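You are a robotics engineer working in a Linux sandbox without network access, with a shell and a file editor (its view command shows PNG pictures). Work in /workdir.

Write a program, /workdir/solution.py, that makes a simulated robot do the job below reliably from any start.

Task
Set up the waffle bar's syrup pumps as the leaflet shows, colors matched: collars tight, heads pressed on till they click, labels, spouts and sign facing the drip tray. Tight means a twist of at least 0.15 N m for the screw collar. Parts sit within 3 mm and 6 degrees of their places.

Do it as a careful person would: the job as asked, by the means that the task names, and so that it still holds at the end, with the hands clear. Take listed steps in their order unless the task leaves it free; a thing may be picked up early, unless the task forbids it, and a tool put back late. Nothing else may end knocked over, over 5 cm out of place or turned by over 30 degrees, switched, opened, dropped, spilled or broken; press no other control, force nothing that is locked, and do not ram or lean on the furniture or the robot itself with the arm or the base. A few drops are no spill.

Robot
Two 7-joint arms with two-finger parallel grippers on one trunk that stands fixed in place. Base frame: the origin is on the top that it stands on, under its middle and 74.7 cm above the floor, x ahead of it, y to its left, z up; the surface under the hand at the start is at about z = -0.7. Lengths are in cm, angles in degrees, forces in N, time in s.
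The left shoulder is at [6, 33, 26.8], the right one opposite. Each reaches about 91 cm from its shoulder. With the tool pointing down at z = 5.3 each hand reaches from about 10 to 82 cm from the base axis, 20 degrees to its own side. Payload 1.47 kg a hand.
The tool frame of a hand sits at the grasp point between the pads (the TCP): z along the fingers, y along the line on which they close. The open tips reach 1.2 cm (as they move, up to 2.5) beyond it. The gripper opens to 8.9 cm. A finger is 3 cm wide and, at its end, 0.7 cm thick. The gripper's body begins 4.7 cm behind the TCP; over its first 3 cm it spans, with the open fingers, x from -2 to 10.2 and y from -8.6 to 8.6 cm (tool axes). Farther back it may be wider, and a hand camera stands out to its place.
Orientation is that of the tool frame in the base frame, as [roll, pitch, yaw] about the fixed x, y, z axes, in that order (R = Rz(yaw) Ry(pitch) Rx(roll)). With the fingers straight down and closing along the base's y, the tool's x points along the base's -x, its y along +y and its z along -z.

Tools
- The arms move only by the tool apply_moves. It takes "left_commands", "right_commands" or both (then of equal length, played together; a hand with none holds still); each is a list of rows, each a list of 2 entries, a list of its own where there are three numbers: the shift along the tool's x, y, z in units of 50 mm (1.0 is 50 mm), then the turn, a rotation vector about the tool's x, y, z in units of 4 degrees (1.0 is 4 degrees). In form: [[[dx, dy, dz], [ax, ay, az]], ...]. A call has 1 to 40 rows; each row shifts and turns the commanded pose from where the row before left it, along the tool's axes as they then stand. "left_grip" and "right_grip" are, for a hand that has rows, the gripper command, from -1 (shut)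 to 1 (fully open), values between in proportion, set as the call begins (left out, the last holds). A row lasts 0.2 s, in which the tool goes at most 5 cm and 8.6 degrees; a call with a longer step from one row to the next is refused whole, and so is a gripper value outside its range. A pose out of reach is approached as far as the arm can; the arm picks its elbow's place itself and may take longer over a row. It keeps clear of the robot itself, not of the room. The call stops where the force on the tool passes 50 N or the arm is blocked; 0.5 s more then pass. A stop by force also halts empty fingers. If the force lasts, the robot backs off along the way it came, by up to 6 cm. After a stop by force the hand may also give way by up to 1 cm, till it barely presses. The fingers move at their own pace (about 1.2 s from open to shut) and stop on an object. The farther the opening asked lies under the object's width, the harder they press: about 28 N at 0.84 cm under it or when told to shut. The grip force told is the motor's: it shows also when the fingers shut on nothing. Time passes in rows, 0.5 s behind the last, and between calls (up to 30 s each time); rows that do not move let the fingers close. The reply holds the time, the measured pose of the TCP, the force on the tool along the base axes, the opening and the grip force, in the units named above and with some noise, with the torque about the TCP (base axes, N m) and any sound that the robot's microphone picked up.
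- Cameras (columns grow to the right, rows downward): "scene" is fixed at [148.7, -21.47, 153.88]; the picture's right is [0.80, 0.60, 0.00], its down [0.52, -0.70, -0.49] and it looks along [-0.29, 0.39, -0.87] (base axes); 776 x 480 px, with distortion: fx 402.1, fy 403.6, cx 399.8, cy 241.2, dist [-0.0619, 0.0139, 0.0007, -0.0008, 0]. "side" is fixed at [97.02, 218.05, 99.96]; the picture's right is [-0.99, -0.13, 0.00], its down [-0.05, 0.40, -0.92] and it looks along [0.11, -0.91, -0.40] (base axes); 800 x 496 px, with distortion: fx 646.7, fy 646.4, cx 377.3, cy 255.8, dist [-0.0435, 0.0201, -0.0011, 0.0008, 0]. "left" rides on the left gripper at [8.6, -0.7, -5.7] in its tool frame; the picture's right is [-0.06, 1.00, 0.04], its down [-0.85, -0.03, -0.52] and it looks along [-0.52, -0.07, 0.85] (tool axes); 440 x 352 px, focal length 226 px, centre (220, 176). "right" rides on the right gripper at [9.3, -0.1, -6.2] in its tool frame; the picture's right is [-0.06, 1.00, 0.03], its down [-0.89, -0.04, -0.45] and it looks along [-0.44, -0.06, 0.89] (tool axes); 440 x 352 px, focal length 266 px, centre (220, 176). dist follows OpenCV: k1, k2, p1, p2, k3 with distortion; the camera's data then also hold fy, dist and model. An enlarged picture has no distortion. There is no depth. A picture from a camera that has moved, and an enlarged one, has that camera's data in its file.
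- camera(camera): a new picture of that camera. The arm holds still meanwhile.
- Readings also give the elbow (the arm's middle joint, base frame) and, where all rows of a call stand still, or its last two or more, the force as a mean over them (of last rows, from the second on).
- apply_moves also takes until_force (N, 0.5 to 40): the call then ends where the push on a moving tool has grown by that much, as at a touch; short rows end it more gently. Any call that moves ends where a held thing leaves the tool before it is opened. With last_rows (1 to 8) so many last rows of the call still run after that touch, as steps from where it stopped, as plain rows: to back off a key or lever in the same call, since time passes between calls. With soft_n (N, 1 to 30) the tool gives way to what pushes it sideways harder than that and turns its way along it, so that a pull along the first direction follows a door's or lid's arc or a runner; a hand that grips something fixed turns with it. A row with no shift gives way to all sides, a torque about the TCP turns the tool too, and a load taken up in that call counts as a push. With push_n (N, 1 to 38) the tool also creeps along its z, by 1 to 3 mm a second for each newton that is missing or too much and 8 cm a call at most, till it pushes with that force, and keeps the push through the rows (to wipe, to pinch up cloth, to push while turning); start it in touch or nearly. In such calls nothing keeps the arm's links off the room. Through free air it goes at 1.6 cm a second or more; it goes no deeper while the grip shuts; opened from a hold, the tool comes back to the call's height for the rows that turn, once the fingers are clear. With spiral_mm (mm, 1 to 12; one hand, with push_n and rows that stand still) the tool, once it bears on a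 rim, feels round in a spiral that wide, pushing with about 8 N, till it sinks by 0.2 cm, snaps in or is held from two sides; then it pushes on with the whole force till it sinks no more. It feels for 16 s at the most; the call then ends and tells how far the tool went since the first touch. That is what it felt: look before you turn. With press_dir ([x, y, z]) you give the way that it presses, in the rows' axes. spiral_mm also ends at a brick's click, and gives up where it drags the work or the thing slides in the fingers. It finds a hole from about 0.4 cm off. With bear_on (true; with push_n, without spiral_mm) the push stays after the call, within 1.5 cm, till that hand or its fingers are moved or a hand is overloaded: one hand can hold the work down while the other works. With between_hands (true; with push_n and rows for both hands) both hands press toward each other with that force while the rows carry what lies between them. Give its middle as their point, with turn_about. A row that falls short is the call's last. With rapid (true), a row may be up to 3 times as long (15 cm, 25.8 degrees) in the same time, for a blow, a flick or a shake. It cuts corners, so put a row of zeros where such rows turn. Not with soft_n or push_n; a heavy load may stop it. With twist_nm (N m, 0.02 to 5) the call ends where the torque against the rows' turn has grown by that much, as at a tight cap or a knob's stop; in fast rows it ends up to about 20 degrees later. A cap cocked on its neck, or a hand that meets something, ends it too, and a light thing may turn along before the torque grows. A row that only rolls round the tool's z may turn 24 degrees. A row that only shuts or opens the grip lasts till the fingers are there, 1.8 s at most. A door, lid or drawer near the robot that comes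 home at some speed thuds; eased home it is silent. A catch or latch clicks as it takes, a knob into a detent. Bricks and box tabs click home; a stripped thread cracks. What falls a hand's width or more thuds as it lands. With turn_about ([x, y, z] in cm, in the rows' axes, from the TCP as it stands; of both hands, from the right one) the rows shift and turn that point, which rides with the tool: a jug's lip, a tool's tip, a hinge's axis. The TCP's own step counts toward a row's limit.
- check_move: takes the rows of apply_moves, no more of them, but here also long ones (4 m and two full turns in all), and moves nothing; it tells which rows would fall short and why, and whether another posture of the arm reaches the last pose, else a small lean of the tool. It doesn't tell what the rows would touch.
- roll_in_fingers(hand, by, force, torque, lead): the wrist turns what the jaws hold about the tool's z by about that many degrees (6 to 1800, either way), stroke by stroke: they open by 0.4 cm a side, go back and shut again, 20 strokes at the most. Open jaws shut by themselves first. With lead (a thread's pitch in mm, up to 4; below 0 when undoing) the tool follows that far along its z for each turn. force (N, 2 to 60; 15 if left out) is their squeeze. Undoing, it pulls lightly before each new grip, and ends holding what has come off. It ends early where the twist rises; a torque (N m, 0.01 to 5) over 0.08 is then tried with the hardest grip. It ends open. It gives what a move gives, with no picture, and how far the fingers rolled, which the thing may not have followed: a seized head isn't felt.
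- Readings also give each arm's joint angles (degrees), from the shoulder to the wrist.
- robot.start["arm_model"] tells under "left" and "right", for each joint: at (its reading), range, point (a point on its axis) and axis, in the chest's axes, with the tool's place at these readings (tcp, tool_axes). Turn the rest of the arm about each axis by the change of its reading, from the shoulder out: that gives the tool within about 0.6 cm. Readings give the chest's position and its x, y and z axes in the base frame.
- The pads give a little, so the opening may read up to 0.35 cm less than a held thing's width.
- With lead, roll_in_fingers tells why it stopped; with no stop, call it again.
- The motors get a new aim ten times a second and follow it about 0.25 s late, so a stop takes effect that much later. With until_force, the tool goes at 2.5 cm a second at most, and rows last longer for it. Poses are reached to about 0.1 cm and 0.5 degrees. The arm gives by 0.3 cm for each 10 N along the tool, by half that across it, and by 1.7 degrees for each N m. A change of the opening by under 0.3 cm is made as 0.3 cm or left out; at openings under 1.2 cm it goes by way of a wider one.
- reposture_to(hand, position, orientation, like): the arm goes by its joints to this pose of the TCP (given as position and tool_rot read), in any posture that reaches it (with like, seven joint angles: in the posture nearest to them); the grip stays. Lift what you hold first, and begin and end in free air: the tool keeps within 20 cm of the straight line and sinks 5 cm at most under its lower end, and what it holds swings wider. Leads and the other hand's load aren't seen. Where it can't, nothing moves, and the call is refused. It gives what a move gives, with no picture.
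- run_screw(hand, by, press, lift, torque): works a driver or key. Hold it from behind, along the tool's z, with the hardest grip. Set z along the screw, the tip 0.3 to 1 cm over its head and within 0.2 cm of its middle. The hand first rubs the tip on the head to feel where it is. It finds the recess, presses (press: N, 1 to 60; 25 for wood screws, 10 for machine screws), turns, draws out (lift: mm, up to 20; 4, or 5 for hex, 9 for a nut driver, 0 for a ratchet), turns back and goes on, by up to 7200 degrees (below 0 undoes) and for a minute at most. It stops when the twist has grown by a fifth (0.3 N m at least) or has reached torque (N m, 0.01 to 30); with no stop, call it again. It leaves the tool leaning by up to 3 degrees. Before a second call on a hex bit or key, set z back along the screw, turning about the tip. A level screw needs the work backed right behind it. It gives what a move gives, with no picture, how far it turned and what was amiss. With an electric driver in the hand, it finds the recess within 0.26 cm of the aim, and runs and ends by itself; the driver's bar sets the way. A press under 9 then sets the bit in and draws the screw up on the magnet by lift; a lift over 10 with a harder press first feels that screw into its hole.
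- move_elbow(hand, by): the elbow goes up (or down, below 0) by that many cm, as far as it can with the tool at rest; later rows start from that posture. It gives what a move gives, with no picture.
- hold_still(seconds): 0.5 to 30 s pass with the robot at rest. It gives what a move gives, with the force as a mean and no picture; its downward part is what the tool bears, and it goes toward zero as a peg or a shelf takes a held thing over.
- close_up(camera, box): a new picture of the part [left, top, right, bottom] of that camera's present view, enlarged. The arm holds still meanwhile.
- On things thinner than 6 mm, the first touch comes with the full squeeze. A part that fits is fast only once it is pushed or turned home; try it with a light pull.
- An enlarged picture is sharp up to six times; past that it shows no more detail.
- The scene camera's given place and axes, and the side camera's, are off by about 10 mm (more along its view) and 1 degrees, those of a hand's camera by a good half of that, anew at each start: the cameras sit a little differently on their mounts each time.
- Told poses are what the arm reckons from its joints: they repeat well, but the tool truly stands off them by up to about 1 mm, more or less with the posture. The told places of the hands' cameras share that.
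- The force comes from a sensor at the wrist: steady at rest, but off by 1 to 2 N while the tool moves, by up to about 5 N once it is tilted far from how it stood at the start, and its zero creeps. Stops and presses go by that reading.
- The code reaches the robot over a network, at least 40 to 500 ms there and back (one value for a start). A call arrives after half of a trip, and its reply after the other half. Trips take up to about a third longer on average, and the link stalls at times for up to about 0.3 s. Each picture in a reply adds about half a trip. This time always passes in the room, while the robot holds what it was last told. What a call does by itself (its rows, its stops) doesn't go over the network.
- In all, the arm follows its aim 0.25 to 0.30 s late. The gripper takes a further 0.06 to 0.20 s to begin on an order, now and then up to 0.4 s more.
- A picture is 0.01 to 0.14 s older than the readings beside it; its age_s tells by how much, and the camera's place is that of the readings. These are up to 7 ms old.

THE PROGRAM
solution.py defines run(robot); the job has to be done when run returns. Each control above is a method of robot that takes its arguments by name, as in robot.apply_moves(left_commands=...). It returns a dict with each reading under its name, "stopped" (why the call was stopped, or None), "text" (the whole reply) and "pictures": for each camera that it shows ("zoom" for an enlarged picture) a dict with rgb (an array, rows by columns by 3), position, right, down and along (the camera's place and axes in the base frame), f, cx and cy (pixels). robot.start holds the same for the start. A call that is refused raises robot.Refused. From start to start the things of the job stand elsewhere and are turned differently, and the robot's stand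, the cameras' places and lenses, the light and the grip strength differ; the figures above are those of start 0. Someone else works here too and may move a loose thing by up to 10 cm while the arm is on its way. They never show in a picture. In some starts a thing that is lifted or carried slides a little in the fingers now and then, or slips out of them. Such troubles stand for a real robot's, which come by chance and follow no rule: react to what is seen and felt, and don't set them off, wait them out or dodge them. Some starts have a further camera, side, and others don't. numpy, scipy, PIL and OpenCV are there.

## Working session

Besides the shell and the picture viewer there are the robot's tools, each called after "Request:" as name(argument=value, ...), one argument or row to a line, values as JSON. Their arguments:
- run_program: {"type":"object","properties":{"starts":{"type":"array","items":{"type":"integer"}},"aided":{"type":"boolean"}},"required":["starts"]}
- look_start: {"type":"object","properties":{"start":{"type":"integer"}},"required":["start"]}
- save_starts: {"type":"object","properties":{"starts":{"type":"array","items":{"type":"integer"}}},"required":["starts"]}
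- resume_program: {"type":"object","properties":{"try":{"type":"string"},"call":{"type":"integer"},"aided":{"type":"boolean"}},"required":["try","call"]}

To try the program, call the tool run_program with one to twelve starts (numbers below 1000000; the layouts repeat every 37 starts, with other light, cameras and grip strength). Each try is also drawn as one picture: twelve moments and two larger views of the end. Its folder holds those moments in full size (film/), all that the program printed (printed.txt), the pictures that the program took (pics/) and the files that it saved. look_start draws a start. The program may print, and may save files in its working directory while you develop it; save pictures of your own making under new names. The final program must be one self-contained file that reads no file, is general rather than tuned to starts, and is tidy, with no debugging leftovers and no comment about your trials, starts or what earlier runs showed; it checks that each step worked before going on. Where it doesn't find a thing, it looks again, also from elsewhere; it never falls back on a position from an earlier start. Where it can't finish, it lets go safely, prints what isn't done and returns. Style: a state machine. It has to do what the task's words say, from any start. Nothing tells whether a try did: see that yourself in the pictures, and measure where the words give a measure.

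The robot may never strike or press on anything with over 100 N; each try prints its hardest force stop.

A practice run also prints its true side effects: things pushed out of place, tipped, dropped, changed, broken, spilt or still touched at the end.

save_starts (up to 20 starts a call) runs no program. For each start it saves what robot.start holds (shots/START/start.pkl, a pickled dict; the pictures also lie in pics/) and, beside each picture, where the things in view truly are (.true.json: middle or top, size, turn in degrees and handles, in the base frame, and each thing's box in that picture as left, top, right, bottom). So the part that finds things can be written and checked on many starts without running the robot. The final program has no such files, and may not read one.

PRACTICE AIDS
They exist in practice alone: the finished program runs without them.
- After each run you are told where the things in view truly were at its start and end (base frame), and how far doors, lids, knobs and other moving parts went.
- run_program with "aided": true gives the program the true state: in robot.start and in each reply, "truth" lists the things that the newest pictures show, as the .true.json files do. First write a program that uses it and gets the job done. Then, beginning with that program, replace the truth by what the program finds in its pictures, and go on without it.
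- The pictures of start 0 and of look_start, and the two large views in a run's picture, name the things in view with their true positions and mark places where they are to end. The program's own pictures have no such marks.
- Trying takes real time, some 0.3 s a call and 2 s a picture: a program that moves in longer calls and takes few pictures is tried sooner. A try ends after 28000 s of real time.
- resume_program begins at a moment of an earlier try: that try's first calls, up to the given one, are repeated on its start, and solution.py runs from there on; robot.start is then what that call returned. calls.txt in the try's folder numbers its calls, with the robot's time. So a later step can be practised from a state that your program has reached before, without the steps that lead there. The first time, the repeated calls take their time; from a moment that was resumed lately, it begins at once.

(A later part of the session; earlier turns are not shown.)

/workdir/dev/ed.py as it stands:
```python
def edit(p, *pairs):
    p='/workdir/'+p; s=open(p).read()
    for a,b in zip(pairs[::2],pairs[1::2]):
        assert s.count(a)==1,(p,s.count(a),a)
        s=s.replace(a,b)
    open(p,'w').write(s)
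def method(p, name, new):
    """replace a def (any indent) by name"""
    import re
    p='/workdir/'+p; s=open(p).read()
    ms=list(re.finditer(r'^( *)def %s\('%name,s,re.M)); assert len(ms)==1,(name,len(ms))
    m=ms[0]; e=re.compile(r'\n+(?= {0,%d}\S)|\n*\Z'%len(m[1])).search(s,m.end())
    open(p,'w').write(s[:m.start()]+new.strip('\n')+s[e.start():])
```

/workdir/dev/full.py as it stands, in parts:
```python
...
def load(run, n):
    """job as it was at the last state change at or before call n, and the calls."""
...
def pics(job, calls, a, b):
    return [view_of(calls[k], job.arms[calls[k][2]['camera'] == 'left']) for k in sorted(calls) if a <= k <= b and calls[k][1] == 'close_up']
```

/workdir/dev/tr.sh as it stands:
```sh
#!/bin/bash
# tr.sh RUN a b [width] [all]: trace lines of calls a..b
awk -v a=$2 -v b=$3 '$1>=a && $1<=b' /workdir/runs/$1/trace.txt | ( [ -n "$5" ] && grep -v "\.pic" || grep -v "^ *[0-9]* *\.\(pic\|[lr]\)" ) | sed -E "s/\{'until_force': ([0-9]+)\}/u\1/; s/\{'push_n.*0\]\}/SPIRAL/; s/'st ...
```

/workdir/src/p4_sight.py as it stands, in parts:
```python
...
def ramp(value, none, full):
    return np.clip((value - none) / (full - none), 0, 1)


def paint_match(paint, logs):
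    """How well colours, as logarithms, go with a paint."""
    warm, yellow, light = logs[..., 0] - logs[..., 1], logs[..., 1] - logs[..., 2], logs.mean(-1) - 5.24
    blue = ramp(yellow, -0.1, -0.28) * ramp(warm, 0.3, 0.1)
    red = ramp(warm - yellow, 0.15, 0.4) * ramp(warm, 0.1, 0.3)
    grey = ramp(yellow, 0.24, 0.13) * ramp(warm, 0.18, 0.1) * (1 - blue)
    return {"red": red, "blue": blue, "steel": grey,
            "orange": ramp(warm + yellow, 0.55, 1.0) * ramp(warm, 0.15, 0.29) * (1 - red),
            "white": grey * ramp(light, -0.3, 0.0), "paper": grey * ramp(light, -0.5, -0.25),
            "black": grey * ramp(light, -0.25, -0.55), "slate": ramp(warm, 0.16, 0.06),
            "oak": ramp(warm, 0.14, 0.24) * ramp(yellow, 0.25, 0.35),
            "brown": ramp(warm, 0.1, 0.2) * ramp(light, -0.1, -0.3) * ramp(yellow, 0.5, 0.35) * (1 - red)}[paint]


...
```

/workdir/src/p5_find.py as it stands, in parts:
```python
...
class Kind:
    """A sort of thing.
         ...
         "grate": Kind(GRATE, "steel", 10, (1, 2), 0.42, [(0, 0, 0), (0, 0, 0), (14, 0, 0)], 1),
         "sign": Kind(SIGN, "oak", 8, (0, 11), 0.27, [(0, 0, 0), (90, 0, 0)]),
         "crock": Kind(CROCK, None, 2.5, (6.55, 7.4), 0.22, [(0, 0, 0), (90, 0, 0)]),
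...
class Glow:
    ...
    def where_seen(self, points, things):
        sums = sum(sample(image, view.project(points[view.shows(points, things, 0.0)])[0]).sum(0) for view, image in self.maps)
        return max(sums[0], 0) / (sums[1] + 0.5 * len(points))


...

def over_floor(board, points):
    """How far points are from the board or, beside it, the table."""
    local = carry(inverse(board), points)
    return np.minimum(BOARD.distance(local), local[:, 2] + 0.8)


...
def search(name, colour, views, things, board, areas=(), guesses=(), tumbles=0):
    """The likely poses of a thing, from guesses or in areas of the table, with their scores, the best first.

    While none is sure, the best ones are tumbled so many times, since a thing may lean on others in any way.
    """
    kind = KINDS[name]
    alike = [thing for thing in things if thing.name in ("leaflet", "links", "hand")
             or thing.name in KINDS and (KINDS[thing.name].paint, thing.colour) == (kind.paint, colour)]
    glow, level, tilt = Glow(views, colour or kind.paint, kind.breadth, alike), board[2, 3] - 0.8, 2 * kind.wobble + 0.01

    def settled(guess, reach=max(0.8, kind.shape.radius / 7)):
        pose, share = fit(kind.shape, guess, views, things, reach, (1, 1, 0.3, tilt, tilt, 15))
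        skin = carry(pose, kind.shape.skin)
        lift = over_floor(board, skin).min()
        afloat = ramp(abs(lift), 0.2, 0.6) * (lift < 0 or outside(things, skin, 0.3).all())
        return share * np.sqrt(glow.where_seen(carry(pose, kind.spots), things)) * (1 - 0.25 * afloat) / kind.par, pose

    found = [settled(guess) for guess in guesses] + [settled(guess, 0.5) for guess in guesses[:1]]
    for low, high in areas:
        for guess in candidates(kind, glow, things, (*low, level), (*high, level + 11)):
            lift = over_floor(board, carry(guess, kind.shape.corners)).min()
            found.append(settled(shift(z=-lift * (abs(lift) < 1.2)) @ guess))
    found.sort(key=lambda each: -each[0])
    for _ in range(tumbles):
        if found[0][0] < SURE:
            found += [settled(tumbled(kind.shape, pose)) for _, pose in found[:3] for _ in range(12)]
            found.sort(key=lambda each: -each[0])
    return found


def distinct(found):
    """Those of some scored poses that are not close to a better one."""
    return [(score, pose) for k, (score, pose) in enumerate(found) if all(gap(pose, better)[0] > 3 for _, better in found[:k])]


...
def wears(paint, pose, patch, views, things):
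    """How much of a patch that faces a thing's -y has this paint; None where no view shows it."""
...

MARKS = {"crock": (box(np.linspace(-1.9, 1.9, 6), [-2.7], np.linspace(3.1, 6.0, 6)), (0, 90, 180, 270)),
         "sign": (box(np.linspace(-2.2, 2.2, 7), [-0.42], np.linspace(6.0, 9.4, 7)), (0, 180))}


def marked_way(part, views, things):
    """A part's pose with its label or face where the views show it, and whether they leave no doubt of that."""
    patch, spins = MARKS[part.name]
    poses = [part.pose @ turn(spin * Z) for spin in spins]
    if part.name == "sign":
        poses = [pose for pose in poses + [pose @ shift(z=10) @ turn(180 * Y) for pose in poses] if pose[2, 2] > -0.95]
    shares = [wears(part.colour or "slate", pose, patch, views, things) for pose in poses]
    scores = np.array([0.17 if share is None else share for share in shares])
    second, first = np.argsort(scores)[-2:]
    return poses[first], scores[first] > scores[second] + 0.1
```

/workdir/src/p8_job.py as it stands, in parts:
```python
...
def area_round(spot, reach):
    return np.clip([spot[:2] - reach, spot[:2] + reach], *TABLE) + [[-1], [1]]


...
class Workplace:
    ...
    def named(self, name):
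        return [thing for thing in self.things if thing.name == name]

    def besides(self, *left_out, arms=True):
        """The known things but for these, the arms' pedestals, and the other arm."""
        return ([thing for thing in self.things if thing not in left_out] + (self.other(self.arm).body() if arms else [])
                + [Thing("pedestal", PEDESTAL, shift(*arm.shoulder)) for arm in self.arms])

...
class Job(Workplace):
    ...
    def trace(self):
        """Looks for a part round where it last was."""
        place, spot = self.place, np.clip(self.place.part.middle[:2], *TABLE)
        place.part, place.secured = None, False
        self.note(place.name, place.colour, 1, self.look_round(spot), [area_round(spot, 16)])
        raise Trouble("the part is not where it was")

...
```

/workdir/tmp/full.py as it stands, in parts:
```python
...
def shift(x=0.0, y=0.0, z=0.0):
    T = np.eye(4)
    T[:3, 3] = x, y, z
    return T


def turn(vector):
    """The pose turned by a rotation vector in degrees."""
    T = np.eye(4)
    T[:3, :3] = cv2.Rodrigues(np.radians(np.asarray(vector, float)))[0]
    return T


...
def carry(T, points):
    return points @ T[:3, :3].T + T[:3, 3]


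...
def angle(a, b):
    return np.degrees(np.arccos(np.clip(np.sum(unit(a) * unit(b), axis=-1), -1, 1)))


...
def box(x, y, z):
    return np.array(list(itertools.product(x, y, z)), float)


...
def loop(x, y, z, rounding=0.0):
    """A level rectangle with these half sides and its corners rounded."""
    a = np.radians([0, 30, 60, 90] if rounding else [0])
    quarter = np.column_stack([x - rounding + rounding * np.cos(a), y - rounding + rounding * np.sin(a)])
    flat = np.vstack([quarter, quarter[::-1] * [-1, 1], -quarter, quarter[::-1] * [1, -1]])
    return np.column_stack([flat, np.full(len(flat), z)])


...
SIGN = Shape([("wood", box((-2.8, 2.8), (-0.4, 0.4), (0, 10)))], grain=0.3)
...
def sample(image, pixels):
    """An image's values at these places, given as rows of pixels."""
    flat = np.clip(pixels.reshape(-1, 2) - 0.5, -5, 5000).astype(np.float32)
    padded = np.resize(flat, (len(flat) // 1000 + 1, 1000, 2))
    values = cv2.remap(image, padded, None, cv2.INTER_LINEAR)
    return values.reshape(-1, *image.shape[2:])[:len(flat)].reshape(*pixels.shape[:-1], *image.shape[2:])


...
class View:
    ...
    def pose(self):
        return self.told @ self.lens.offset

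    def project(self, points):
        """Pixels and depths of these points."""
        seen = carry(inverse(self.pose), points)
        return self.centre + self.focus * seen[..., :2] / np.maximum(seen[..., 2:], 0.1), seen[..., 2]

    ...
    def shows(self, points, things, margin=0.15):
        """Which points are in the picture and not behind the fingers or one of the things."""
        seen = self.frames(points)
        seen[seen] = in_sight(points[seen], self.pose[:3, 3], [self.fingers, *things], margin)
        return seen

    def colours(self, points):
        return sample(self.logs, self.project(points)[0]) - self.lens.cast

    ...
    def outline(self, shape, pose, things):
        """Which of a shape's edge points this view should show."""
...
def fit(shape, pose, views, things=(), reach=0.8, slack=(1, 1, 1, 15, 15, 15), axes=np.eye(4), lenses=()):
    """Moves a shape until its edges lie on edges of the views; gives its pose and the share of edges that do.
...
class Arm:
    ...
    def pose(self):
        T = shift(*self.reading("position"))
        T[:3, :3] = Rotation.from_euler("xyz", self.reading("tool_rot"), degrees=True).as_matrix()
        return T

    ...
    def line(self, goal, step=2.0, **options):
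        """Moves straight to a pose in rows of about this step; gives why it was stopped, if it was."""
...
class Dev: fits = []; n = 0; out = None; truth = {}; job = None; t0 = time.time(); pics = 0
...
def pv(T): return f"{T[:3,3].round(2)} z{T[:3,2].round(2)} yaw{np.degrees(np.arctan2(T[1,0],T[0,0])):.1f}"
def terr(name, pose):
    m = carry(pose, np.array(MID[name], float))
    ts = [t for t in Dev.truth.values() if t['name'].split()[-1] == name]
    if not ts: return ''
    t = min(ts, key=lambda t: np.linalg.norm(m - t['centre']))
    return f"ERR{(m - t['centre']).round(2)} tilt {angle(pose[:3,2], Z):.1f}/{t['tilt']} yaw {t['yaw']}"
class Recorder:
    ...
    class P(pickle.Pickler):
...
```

View /workdir/tmp/m.png

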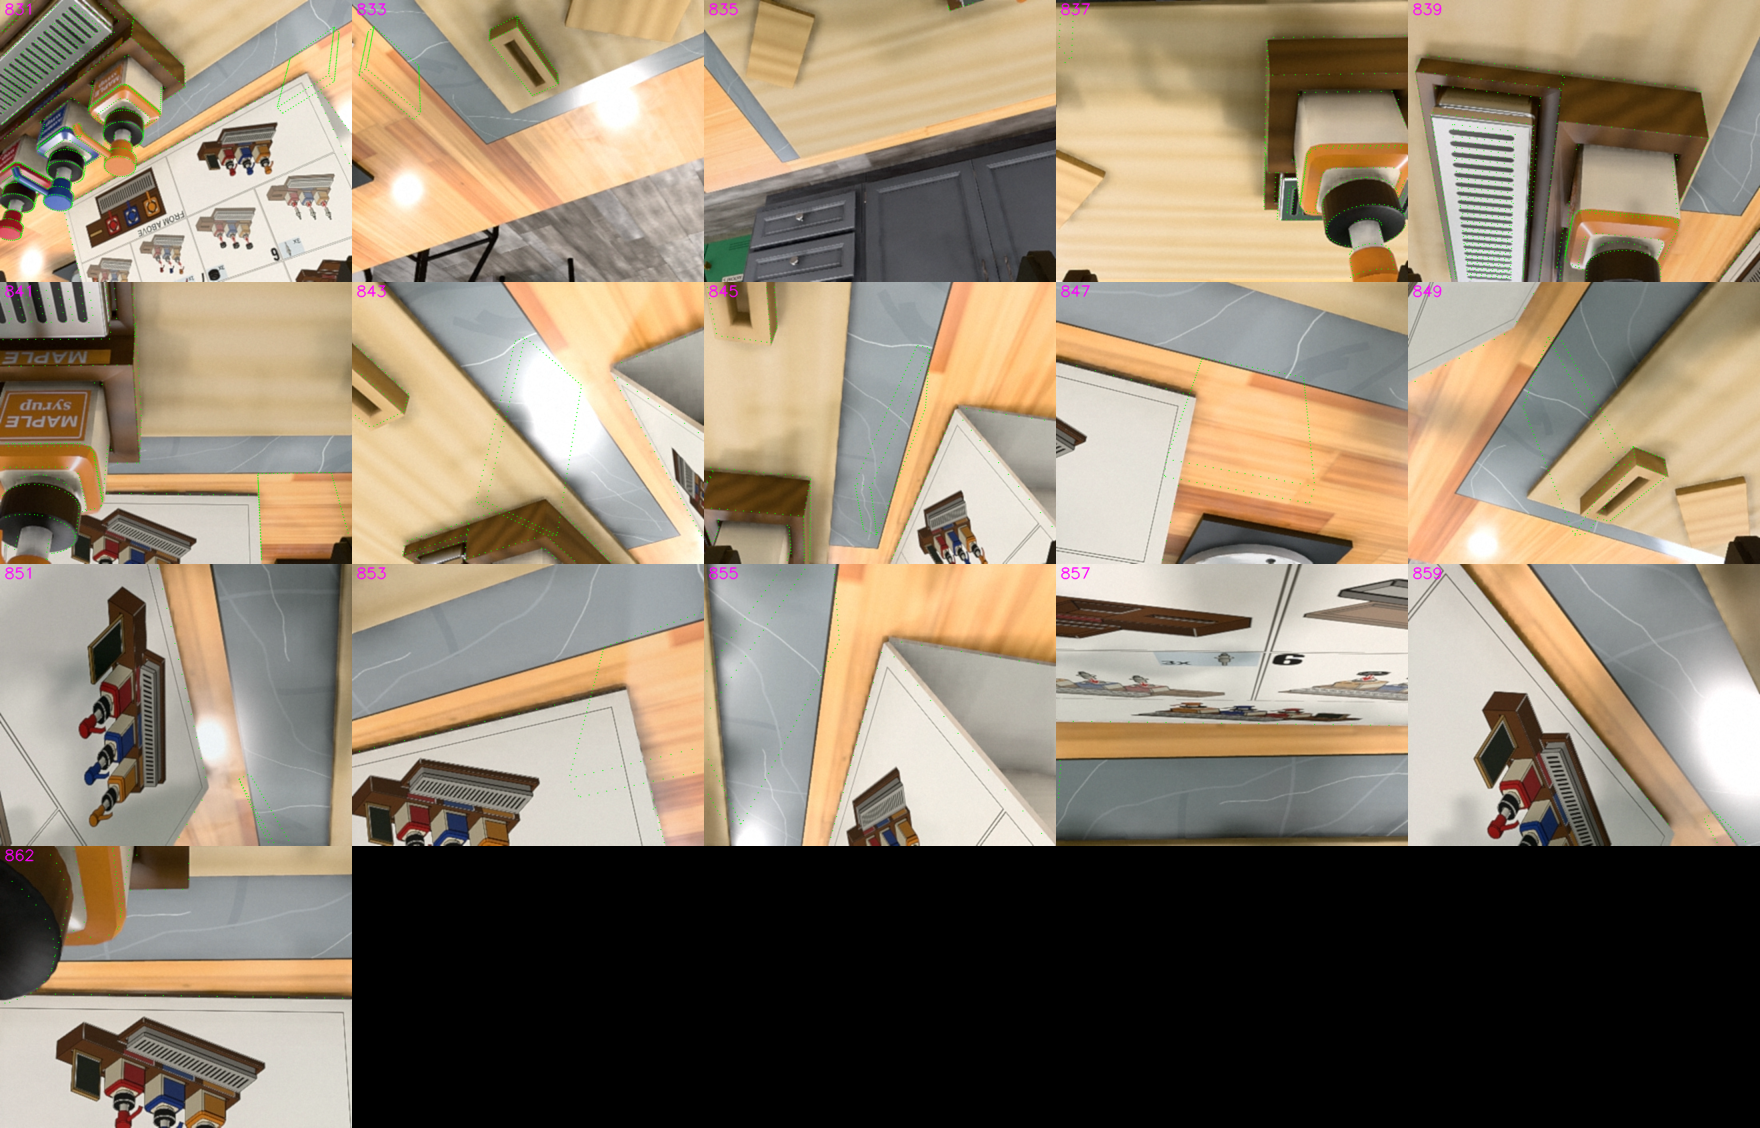

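```bash
cd /workdir && python - <<'E'
from dev.ed import *
edit('src/p5_find.py','''def over_floor(''','''def flat_guesses(views, things, low, high, level):
    """Poses in an area at which the sign, lying flat with its upper face on some level, has edges along all four rims."""
    grain, found = 0.2, []
    grid = np.stack(np.meshgrid(*map(np.arange, np.subtract(low, 5), np.add(high, 5), (grain, grain)), level), -1)[:, :, 0]
    edges, counts = 0, 0.5
    for view in views:
        down, right = np.gradient(view.colours(grid).mean(-1))
        doubled, seen = (right + 1j * down) ** 2, view.shows(grid.reshape(-1, 3), things, 0.4).reshape(down.shape)
        edges, counts = edges + seen * doubled / (np.abs(doubled) + 0.03 ** 2), counts + seen
    for spin in range(0, 180, 4):
        across, rims = (edges / counts * np.exp(-2j * np.radians(spin))).real, []
        corners = np.int32(carry(turn(spin * Z), loop(2.8, 5, 0))[:, :2] / grain + 30.5)
        for k in range(4):
            rim = cv2.line(np.zeros((61, 61)), corners[k - 1], corners[k], 1.0, 2)
            rims.append(cv2.filter2D(across * (-1) ** k, -1, rim / rim.sum()))
        scores = np.min(rims, 0) + 0.3 * np.mean(rims, 0)
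        found.append((scores.max(), shift(*grid.reshape(-1, 3)[scores.argmax()]) @ turn(spin * Z) @ turn(90 * X) @ shift(0, -0.4, -5)))
    return [pose for _, pose in distinct(sorted(found, key=lambda each: -each[0]))[:3]]


def weakest_rim(pose, views, things):
    """How well the views show the least clear of the sign's rims; one that is hidden counts as faint."""
    x, _, z = (SIGN.points / (2.8, 1, 5) - Z).T
    rims, hits, counts = np.argmax([x, -x, z, -z], axis=0), np.full(4, 2.5), np.full(4, 10)
    for view in views:
        which = view.outline(SIGN, pose, things)
        if len(which):
            _, places, strengths, _ = view.edges(carry(pose, SIGN.points[which]), SIGN.tangents[which] @ pose[:3, :3].T, 0.2)
            hits += np.bincount(rims[which], (strengths * np.exp(-0.5 * (places / 0.1) ** 2)).max(1), 4)
            counts += np.bincount(rims[which], None, 4)
    return np.min(hits / counts)


def over_floor(''')
E
cat > dev/t_y.py <<'E'
from dev.full import *
job,calls,st=load('027_start196',843); part=job.place.part; O=job.besides(part,arms=False)
V=pics(job,calls,826,835)+pics(job,calls,849,849)
Dev.truth=dict(enumerate(sum([v.truth for v in V],[])))
for lv in (0,.8):
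    t=time.time()
    for g in flat_guesses(V,O,(30,-45),(62,-10),job.board[2,3]+lv):
        p,s=fit(SIGN,g,V,O,.8,(1,1,.3,8,8,15)); print(lv,pv(p),terr('sign',p),round(s,2),round(weakest_rim(p,V,O),2))
    print(time.time()-t)
for a,b in ((835,841),(843,849),(849,855),(862,869),(869,877)):
    V=pics(job,calls,a+1,b); j2,_,_=load('027_start196',b+6)
    F=search('sign',None,V,O,job.board,[area_round(j2.place.part.middle,10)])
    print([(round(s,2),round(fit(SIGN,p,V,O,.2)[1],2),round(weakest_rim(p,V,O),2)) for s,p in distinct(F)[:4]])
import glob
for f in sorted(glob.glob('runs/02[67]_*')):
    lines=[l for l in open(f+'/trace.txt') if '== ' in l]; out=[]
    for l,l2 in list(zip(lines,lines[1:])):
        if ('locate [sign' in l or 'check [sign' in l) and len(out)<2:
            a,b=int(l.split()[0]),int(l2.split()[0])
            job,calls,st=load(f[5:],b); part=job.named('sign')[0]; O=job.besides(part)
            V=pics(job,calls,a+1,b); V=V[:3] if 'locate' in l else V[::2]
            out.append((round(fit(SIGN,part.pose,V,O,.2)[1],2),round(weakest_rim(part.pose,V,O),2),[w if w is None else round(float(w),2) for P in (part.pose,part.pose@turn(180*Z)) for Q in (P,P@shift(z=10)@turn(180*Y)) for w in [wears('slate',Q,MARKS['sign'][0],V,O)]],round(float(wears('black',part.pose,MARKS['sign'][0],V,O) or -1),2)))
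    if out: print(f[-3:],*out)
E
OMP_NUM_THREADS=1 python -m dev.t_y | sed 's/np.float64//g'
```

```text
0 [ 47.07 -27.77   0.53] z[ 0.76 -0.65 -0.01] yaw49.8 ERR[ 0.09 -0.   -0.1 ] tilt 90.4/90 yaw 50.0 0.46 0.25
0 [ 44.66 -35.1   -0.18] z[0.63 0.78 0.04] yaw141.4 ERR[-3.   -0.22 -0.58] tilt 87.7/90 yaw 50.0 0.22 0.05
0 [ 37.87 -28.1    0.09] z[ 0.5  -0.86 -0.07] yaw30.2 ERR[-10.41  -1.41  -0.86] tilt 93.9/90 yaw 50.0 0.01 0.03
0.7870609760284424
0.8 [ 47.06 -27.76   0.55] z[ 0.76 -0.65 -0.01] yaw49.8 ERR[ 0.08  0.01 -0.08] tilt 90.3/90 yaw 50.0 0.46 0.25
0.8 [ 39.39 -27.18   0.51] z[ 0.01 -1.   -0.03] yaw0.4 ERR[-11.38  -1.18  -0.26] tilt 91.9/90 yaw 50.0 0.22 0.06
0.8 [ 38.07 -37.39  -0.05] z[0.06 0.99 0.13] yaw176.9 ERR[-12.42  -1.44   0.02] tilt 82.3/90 yaw 50.0 0.25 0.05
0.6830196380615234
[((1.08), (0.58), (0.1)), ((0.97), (0.44), (0.09)), ((0.93), (0.43), (0.08)), ((0.55), (0.24), (0.05))]
[((0.86), (0.46), (0.06)), ((0.54), (0.3), (0.03)), ((0.47), (0.34), (0.11)), ((0.47), (0.26), (0.26))]
[((0.86), (0.41), (0.06)), ((0.67), (0.52), (0.05)), ((0.63), (0.33), (0.06)), ((0.57), (0.33), (0.19))]
[((0.94), (0.45), (0.06)), ((0.92), (0.63), (0.2)), ((0.9), (0.34), (0.05)), ((0.85), (0.42), (0.06))]
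[((0.87), (0.56), (0.05)), ((0.72), (0.52), (0.06)), ((0.7), (0.58), (0.05)), ((0.63), (0.41), (0.08))]
149 ((0.55), (0.25), [None, None, 0.0, 0.0], -1.0) ((0.49), (0.25), [1.0, 0.75, 0.0, 0.0], 0.0)
150 ((0.58), (0.25), [0.98, 0.56, None, None], 0.0) ((0.48), (0.25), [0.99, 0.71, 0.0, 0.0], 0.05)
151 ((0.42), (0.25), [0.99, 0.57, 0.0, 0.0], 0.16) ((0.59), (0.25), [0.98, 0.72, 0.0, 0.0], 0.05)
156 ((0.65), (0.25), [None, None, 0.0, 0.0], -1.0) ((0.58), (0.25), [1.0, 0.75, 0.0, 0.0], 0.03)
158 ((0.56), (0.25), [1.0, 0.6, 0.0, 0.0], 0.04) ((0.59), (0.25), [1.0, 0.75, 0.0, 0.0], 0.02)
162 ((0.45), (0.25), [0.88, 0.36, 0.0, 0.0], 0.23) ((0.51), (0.25), [0.98, 0.71, 0.0, 0.0], 0.13)
166 ((0.55), (0.25), [0.94, 0.56, 0.0, 0.0], 0.01) ((0.64), (0.25), [1.0, 0.75, 0.0, 0.0], -1.0)
175 ((0.65), (0.25), [None, None, 0.0, 0.0], -1.0) ((0.79), (0.25), [1.0, 0.75, 0.0, 0.0], 0.0)
176 ((0.53), (0.25), [0.98, 0.54, 0.0, 0.0], 0.13) ((0.58), (0.25), [1.0, 0.75, 0.0, None], 0.05)
182 ((0.64), (0.25), [1.0, 0.6, None, None], 0.03) ((0.62), (0.65), [1.0, 0.43, 0.0, None], 0.02)
196 ((0.44), (0.25), [0.89, 0.36, 0.0, 0.0], 0.05) ((0.13), (0.02), [None, None, None, 0.26], -1.0)
197 ((0.58), (0.25), [None, None, 0.0, 0.0], -1.0) ((0.63), (0.25), [1.0, 0.75, 0.0, 0.0], -1.0)
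200 ((0.51), (0.25), [0.94, 0.49, 0.0, 0.0], 0.01) ((0.58), (0.25), [1.0, 0.74, 0.0, 0.0], 0.01)
201 ((0.52), (0.25), [None, None, 0.0, 0.0], -1.0) ((0.53), (0.25), [1.0, 0.75, 0.0, 0.0], 0.05)
206 ((0.66), (0.25), [None, None, 0.0, 0.0], -1.0) ((0.68), (0.25), [1.0, 0.75, 0.0, 0.0], 0.05)
207 ((0.49), (0.25), [None, None, 0.0, 0.0], -1.0) ((0.49), (0.25), [1.0, 0.75, 0.0, 0.0], 0.01)
208 ((0.52), (0.25), [None, None, 0.0, 0.0], -1.0) ((0.55), (0.25), [1.0, 0.74, 0.0, 0.0], 0.08)
210 ((0.58), (0.25), [None, None, 0.0, 0.0], -1.0) ((0.59), (0.25), [1.0, 0.75, 0.0, 0.0], 0.03)
```

```bash
cd /workdir && cat > dev/t_y.py <<'E'
from dev.full import *
import glob
ims=[]
for f in sorted(glob.glob('runs/02[67]_*')):
    lines=[l for l in open(f+'/trace.txt') if '== ' in l]; out=[]
    for l,l2 in list(zip(lines,lines[1:])):
        if ('locate [sign' in l or 'check [sign' in l) and len(out)<2:
            a,b=int(l.split()[0]),int(l2.split()[0]); out.append(0)
            job,calls,st=load(f[5:],b); part=job.named('sign')[0]; O=job.besides(part)
            V=pics(job,calls,a+1,b); V=V[:3] if 'locate' in l else V[::2]
            for v in V:
                ang=angle(-part.pose[:3,1],v.pose[:3,3]-part.middle)
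                if ang<66 and len(ims)<26:
                    P=carry(part.pose,box(np.arange(-3.2,3.2,.05),[-.4],np.arange(10.5,-.5,-.05))).reshape(128,-1,3)
                    ims.append(np.ascontiguousarray(sample(v.rgb,v.project(P)[0]).transpose(1,0,2)))
                    L=np.median(v.colours(carry(part.pose,MARKS['sign'][0])),0); print(f[-3:],np.round([L[0]-L[1],L[1]-L[2],L.mean()-5.24],2),end='; ')
ims+=[ims[0]*0]*(26-len(ims))
cv2.imwrite('tmp/m.png',np.vstack([np.hstack(ims[:13]),np.hstack(ims[13:])])[...,::-1])
E
OMP_NUM_THREADS=1 python -m dev.t_y | sed 's/np.float64//g'
```

```text
149 [-0.05  0.49 -1.46]; 150 [-0.02  0.41 -1.47]; 150 [-0.08  0.36 -1.54]; 151 [-0.09  0.4  -1.63]; 151 [-0.08  0.44 -1.53]; 156 [-0.09  0.4  -1.59]; 158 [-0.06  0.36 -1.43]; 158 [-0.08  0.42 -1.49]; 162 [-0.04  0.39 -1.56]; 166 [ 0.03  0.47 -1.28]; 166 [-0.08  0.56 -1.46]; 175 [-0.18  0.46 -1.6 ]; 176 [-0.06  0.41 -1.4 ]; 182 [-0.11  0.33 -1.47]; 182 [-0.12  0.39 -1.41]; 197 [-0.15  0.5  -1.54]; 200 [-0.09  0.5  -1.51]; 201 [-0.12  0.41 -1.43]; 206 [-0.16  0.43 -1.62]; 207 [-0.13  0.47 -1.49]; 208 [-0.08  0.42 -1.52]; 210 [-0.1   0.46 -1.51]; 
```

View /workdir/tmp/m.png

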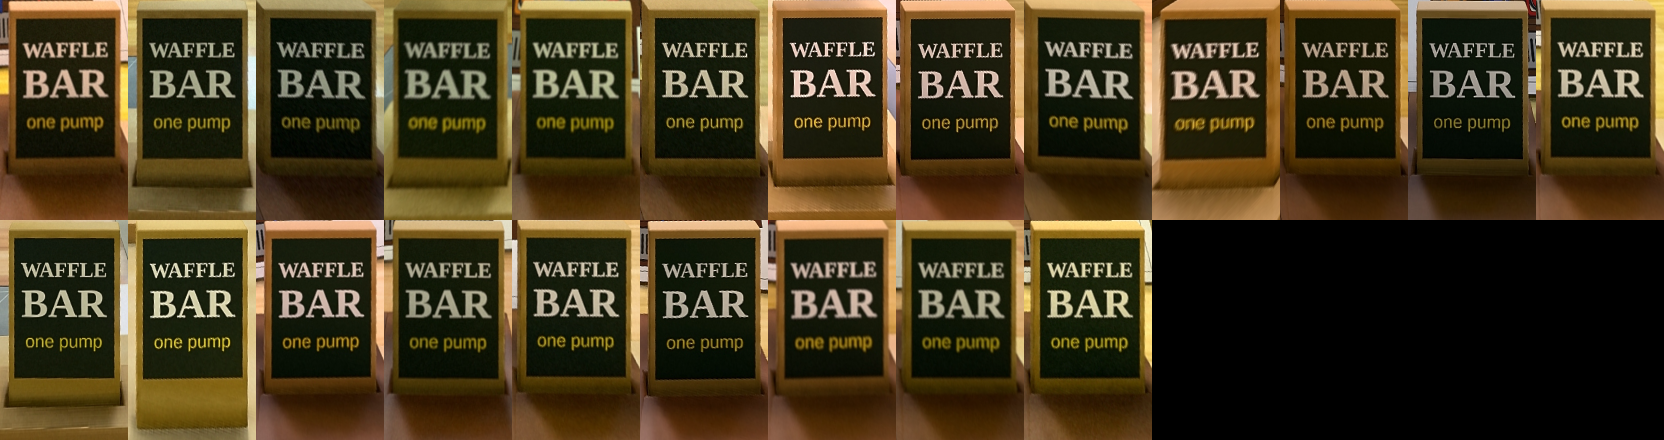

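```bash
cd /workdir && sed -i 's/np.full(4, 2.5), np.full(4, 10)/np.full(4, 0.0), np.full(4, 1)/; s/    return np.min(hits \/ counts)/    return np.round(np.r_[hits \/ counts, counts], 2)/' src/p5_find.py && cat > dev/t_y.py <<'E'
from dev.full import *
job,calls,st=load('027_start196',843); part=job.place.part; O=job.besides(part,arms=False)
V=pics(job,calls,826,835)+pics(job,calls,849,849)
g=flat_guesses(V,O,(30,-45),(62,-10),job.board[2,3]+.8)[0]
p,s=fit(SIGN,g,V,O,.8,(1,1,.3,8,8,15)); print('true',weakest_rim(p,V,O))
for a,b in ((835,841),(843,849),(849,855),(862,869),(869,877)):
    V=pics(job,calls,a+1,b); j2,_,_=load('027_start196',b+6); A=area_round(j2.place.part.middle,10)
    F=search('sign',None,V,O,job.board,[A],[g for lv in (0,.8) for g in flat_guesses(V,O,*A,job.board[2,3]+lv)])
    for w in sorted([weakest_rim(p,V,O) for s,p in distinct(F)],key=lambda w:-np.prod(w[:4]+.02))[:2]: print('false',w)
import glob
for f in sorted(glob.glob('runs/02[67]_*'))[::2]:
    lines=[l for l in open(f+'/trace.txt') if '== ' in l]; out=[]
    for l,l2 in list(zip(lines,lines[1:])):
        if ('locate [sign' in l or 'check [sign' in l) and len(out)<2:
            a,b=int(l.split()[0]),int(l2.split()[0])
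            job,calls,st=load(f[5:],b); part=job.named('sign')[0]; O=job.besides(part)
            V=pics(job,calls,a+1,b); V=V[:3] if 'locate' in l else V[::2]
            out.append(weakest_rim(part.pose,V,O))
    if out: print(f[-3:],*out)
E
OMP_NUM_THREADS=1 python -m dev.t_y | sed 's/np.float64//g; s/  */ /g'
```

```text
true [ 0.48 0.42 0.24 0.79 70. 106. 45. 83. ]
false [ 0.11 0. 0.27 0.83 16. 37. 39. 17. ]
false [ 0. 0.08 0.3 0.81 73. 8. 35. 19. ]
false [ 0.4 0.26 0.28 0.91 181. 144. 115. 58. ]
false [ 0.26 0.16 0.25 0.93 181. 124. 87. 55. ]
false [ 0.27 0.33 0.4 0.87 125. 100. 20. 19. ]
false [ 0.18 0.46 0.35 0.8 82. 104. 59. 39. ]
false [ 0.51 0.31 0.57 0.88 72. 128. 30. 54. ]
false [ 0.05 0.87 0.87 0.73 5. 37. 39. 4. ]
false [ 0.07 0.03 0.66 0.06 37. 14. 39. 8. ]
false [ 0.61 0. 0.2 0.03 142. 1. 38. 37. ]
149 [ 0.77 0.73 0.84 0. 126. 126. 115. 1. ] [ 0.74 0.62 0.84 0. 59. 111. 77. 1. ]
151 [ 0.63 0.7 0.63 0. 155. 126. 115. 1. ] [ 0.76 0.68 0.78 0. 85. 59. 77. 1. ]
158 [ 0.74 0.7 0.78 0. 126. 155. 115. 1. ] [ 0.78 0.73 0.89 0. 59. 111. 77. 1. ]
176 [ 0.64 0.67 0.77 0. 150. 126. 115. 1. ] [ 0.72 0.67 0.8 0. 85. 85. 77. 1. ]
196 [ 0.62 0.64 0.74 0. 122. 155. 115. 1. ] [ 0. 0. 0.13 0.07 109. 109. 39. 75. ]
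201 [ 0.73 0.81 0.77 0. 122. 126. 115. 1. ] [ 0.67 0.66 0.8 0. 85. 85. 77. 1. ]
207 [ 0.73 0.69 0.79 0. 122. 126. 115. 1. ] [ 0.76 0.55 0.86 0. 59. 111. 77. 1. ]
```

```bash
cd /workdir && python - <<'E'
from dev.ed import *
edit('src/p5_find.py','np.full(4, 0.0), np.full(4, 1)','np.zeros(4), np.zeros(4)',
'    return np.round(np.r_[hits / counts, counts], 2)','    return np.sort(hits / (counts + 10))[int(counts.min() < 15)]',
"one that is hidden counts as faint","one of them may be hidden",
'''"sign": Kind(SIGN, "oak", 8, (0, 11), 0.27, [(0, 0, 0), (90, 0, 0)]),''','''"sign": Kind(SIGN, "dark", 9, (3, 9.5), 0.38, [(0, 0, 0), (50, 0, 0), (80, 0, 0), (0, 90, 0)], 10),''',
'''        return share * np.sqrt(glow.where_seen(carry(pose, kind.spots), things)) * (1 - 0.25 * afloat) / kind.par, pose
''','''        proof = weakest_rim(pose, views, things) if name == "sign" else glow.where_seen(carry(pose, kind.spots), things)
        return share * np.sqrt(proof) * (1 - 0.25 * afloat) / kind.par, pose
''','''            found.append(settled(shift(z=-lift * (abs(lift) < 1.2)) @ guess))
''','''            found.append(settled(shift(z=-lift * (abs(lift) < 1.2)) @ guess))
        if name == "sign":
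            found += [settled(guess) for rise in (0.8, 1.6, 2.4) for guess in flat_guesses(views, things, low, high, level + rise)]
''')
edit('src/p4_sight.py','''            "black": grey * ramp(light, -0.25, -0.55), "slate": ramp(warm, 0.16, 0.06),
            "oak": ramp(warm, 0.14, 0.24) * ramp(yellow, 0.25, 0.35),
''','''            "black": grey * ramp(light, -0.25, -0.55), "slate": slate, "dark": slate * ramp(light, -0.4, -0.9),
''','''    return {"red"''','''    slate = ramp(warm, 0.16, 0.06)
    return {"red"''')
edit('src/p5_find.py','''MARKS = {"crock": (box(np.linspace(-1.9, 1.9, 6), [-2.7], np.linspace(3.1, 6.0, 6)), (0, 90, 180, 270)),
         "sign": (box(np.linspace(-2.2, 2.2, 7), [-0.42], np.linspace(6.0, 9.4, 7)), (0, 180))}
''','''MARKS = {"crock": ([box(np.linspace(-1.9, 1.9, 6), [-2.7], np.linspace(3.1, 6.0, 6))], [turn(spin * Z) for spin in (0, 90, 180, 270)]),
         "sign": ([box(np.linspace(-2.1, 2.1, 7), [-0.42], np.linspace(*band, 5)) for band in ((3.3, 6.7), (8.2, 9.3))],
                  [turn(spin * Z) @ end for end in (shift(z=10) @ turn(180 * Y), np.eye(4)) for spin in (180, 0)])}
''')
method('src/p5_find.py','marked_way','''
def marked_way(part, views, things):
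    """A part's pose with its label or face where the views show it, and whether they leave no doubt of that."""
    patches, ways = MARKS[part.name]
    shares = [[wears(part.colour or "slate", part.pose @ way, patch, views, things) for patch in patches] for way in ways]
    scores = np.array([sum(0.17 if share is None else share for share in each) for each in shares])
    second, first = np.argsort(scores, kind="stable")[-2:]
    return part.pose @ ways[first], scores[first] > scores[second] + 0.1
''')
E
for a in "196 476 556" "201 478 545" "210 430 482"; do set -- $a; echo "## $1"; dev/tr.sh 027_start$1 $2 $3 150 | grep "search\|==\|TROU" | grep -v "recover\|choose" | head -24; grep -m3 "search collar" runs/027_start$1/trace.txt | cut -c1-150; done
```

```text
## 196
 478 search collar [0.52, 0.44, 0.33, 0.22] [80.23 69.23 0.47] z[0.69 0.01 0.73] yaw148.4 ERR[21.08 21.24 0.86] tilt 43.3/0 yaw 142.0 5.3s
 478 == trace [red collar] left 1834s
 484 search collar [0.48, 0.47, 0.42, 0.38] [82.64 61.74 1.75] z[-0.68 -0.02 -0.73] yaw87.3 ERR[22.4 13.72 0.96] tilt 137.2/0 yaw 142.0 1.0s
 484 TROUBLE the part is not where it was
 484 == locate [red collar] left 1855s
 490 search collar [0.43, 0.18] [86.83 41.74 -0.95] z[0.64 0.01 0.77] yaw-26.3 ERR[27.64 -6.25 -0.54] tilt 39.8/0 yaw 142.0 4.6s
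 490 == trace [red collar] left 1873s
 496 search collar [0.5, 0.44, 0.43, 0.39] [83.31 64.3 0.49] z[0.67 0.01 0.74] yaw-176.2 ERR[24.15 16.31 0.88] tilt 42.3/0 yaw 142.0 1.1s
 496 TROUBLE the part is not where it was
 496 == seek [red collar] left 1891s
 540 search collar [1.01, 0.9, 0.7, 0.57] [82.61 60.82 1.48] z[-0.6 -0.02 -0.8 ] yaw-22.2 ERR[22.43 12.81 0.64] tilt 143.2/0 yaw 142.0 3.8s
 540 search collar [1.25, 0.8, 0.76, 0.6] [82.27 62.34 1.61] z[-0.65 -0.02 -0.76] yaw-83.3 ERR[22.05 14.32 0.8 ] tilt 139.1/0 yaw 142.0 3.7s
 540 == take_stock [red collar] left 1968s
 540 == locate [red collar] left 1968s
 546 search collar [0.2, 0.07, 0.06, 0.06] [81.38 60.27 1.86] z[-0.65 -0.01 -0.76] yaw-158.7 ERR[21.16 12.26 1.05] tilt 139.8/0 yaw 142.0 6.2s
 546 == trace [red collar] left 1996s
 552 search collar [0.35, 0.33, 0.25, 0.24] [82.15 45.8 1.27] z[-0.68 -0. -0.74] yaw-36.6 ERR[21.91 -2.2 0.48] tilt 137.5/0 yaw 142.0 1.1s
 552 TROUBLE the part is not where it was
 552 == seek [red collar] left 2016s
  34  search collar  [0.99, 0.92, 0.74, 0.28] [43.47 24.89  0.21] z[0.01 0.   1.  ] yaw-64.9 ERR[-0.02 -0.01  0.01] tilt 0.8/0 yaw 144.0 4.1s
  34  search collar  [0.81, 0.81, 0.38, 0.29] [82.22 65.7   1.4 ] z[-0.66 -0.05 -0.75] yaw-0.9 ERR[22.   17.66  0.6 ] tilt 138.7/0 yaw 142.0 4.0s
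 397  search collar  [1.18] [60.76 41.62  0.17] z[0.02 0.   1.  ] yaw-158.6 ERR[-0.03 -0.08 -0.03] tilt 1.2/0 yaw -67.0 0.8s
## 201
 480 search collar [0.19, 0.08, 0.07, 0.07] [78.64 51.17 5.13] z[-0.64 -0.02 -0.77] yaw36.7 ERR[11.93 25.95 3.21] tilt 140.1/0 yaw -124.0 5.9s
 480 == trace [orange collar] left 1600s
 486 search collar [0.52, 0.34, 0.31, 0.26] [85.33 58.46 1.8 ] z[-0.68 -0.04 -0.73] yaw-16.3 ERR[18.59 33.23 -0.08] tilt 137.1/0 yaw -124.0 1.1s
 486 TROUBLE the part is not where it was
 486 == locate [orange collar] left 1619s
 492 search collar [1.17] [58.49 22.35 0.55] z[0. -0.02 1. ] yaw176.5 ERR[-0. -0.07 0.05] tilt 1.1/0 yaw -7.0 0.6s
 492 == plan [orange collar] left 1633s
 492 == pick [orange collar] left 1638s
 502 == carry_over [orange collar] left 1660s
 507 == insert [orange collar] left 1672s
 511 == tighten [orange collar] left 1693s
 518 == check [orange collar] left 1804s
 526 search collar [0.67] [40.92 -18.25 9.87] z[0.04 0.02 1. ] yaw-105.7 ERR[-0.04 -0.04 0.07] tilt 2.8/0 yaw -117.0 0.1s
 526 == locate [blue collar] left 1818s
 532 search collar [0.15, 0.12, 0.1, 0.08] [78.53 56.41 0.77] z[0.69 0.02 0.72] yaw-121.0 ERR[12.88 31.22 0.05] tilt 43.8/0 yaw -124.0 6.2s
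 532 == trace [blue collar] left 1840s
 538 search collar [0.25, 0.22, 0.16, 0.15] [79.14 41.5 2.56] z[0.77 0.1 0.64] yaw-36.7 ERR[13.55 16.38 1.77] tilt 50.5/0 yaw -124.0 1.1s
 538 TROUBLE the part is not where it was
 538 == seek [blue collar] left 1860s
  34  search collar  [1.18, 1.03, 0.97, 0.68] [58.51 22.43  0.46] z[-0.   -0.02  1.  ] yaw175.6 ERR[ 0.01  0.02 -0.05] tilt 1.1/0 yaw -7.0 4.3s
 480  search collar  [0.19, 0.08, 0.07, 0.07] [78.64 51.17  5.13] z[-0.64 -0.02 -0.77] yaw36.7 ERR[11.93 25.95  3.21] tilt 140.1/0 yaw -124.0 5.9s
 486  search collar  [0.52, 0.34, 0.31, 0.26] [85.33 58.46  1.8 ] z[-0.68 -0.04 -0.73] yaw-16.3 ERR[18.59 33.23 -0.08] tilt 137.1/0 yaw -124.0 1.1s
## 210
 431 search collar [0.14, 0.08, 0.08, 0.04] [81.54 52.23 4.11] z[1. 0.05 -0.01] yaw-77.0 ERR[42.14 10.57 2.6 ] tilt 90.5/0 yaw 142.0 5.4s
 431 == trace [blue collar] left 1663s
 437 search collar [0.29, 0.2, 0.2, 0.19] [81.91 68.19 0.87] z[0.51 0.21 0.83] yaw120.2 ERR[42.12 26.66 0.03] tilt 33.7/0 yaw 142.0 1.1s
 437 TROUBLE the part is not where it was
 437 == locate [blue collar] left 1682s
 443 search collar [0.94] [34.29 30.89 0.44] z[-0.26 -0.03 0.97] yaw133.2 ERR[0.09 -0.04 0.02] tilt 15.0/15 yaw -29.0 0.9s
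 443 == plan [blue collar] left 1696s
 443 == pick [blue collar] left 1698s
 453 == carry_over [blue collar] left 1720s
 459 == insert [blue collar] left 1736s
 463 == tighten [blue collar] left 1756s
 470 == check [blue collar] left 1882s
 478 search collar [0.81] [41.81 0.72 10.08] z[0.05 0.01 1. ] yaw64.5 ERR[-0.05 -0.08 0.08] tilt 2.9/0 yaw 20.0 0.1s
 478 == seek [red collar] left 1893s
  34  search collar  [1.65, 1.04, 0.84, 0.65] [79.75 51.7   2.19] z[-0.65 -0.06 -0.76] yaw-132.3 ERR[17.03 18.25  0.08] tilt 139.5/0 yaw -146.0 4.3s
 391  search collar  [1.11] [62.28 33.39  0.81] z[0.02 0.   1.  ] yaw-40.5 ERR[ 0.09 -0.01  0.11] tilt 1.1/0 yaw -146.0 0.7s
 425  search collar  [0.8] [42.45 -7.78 10.08] z[0.01 0.02 1.  ] yaw167.0 ERR[ 0.06 -0.07  0.08] tilt 1.1/0 yaw 6.0 0.1s
```

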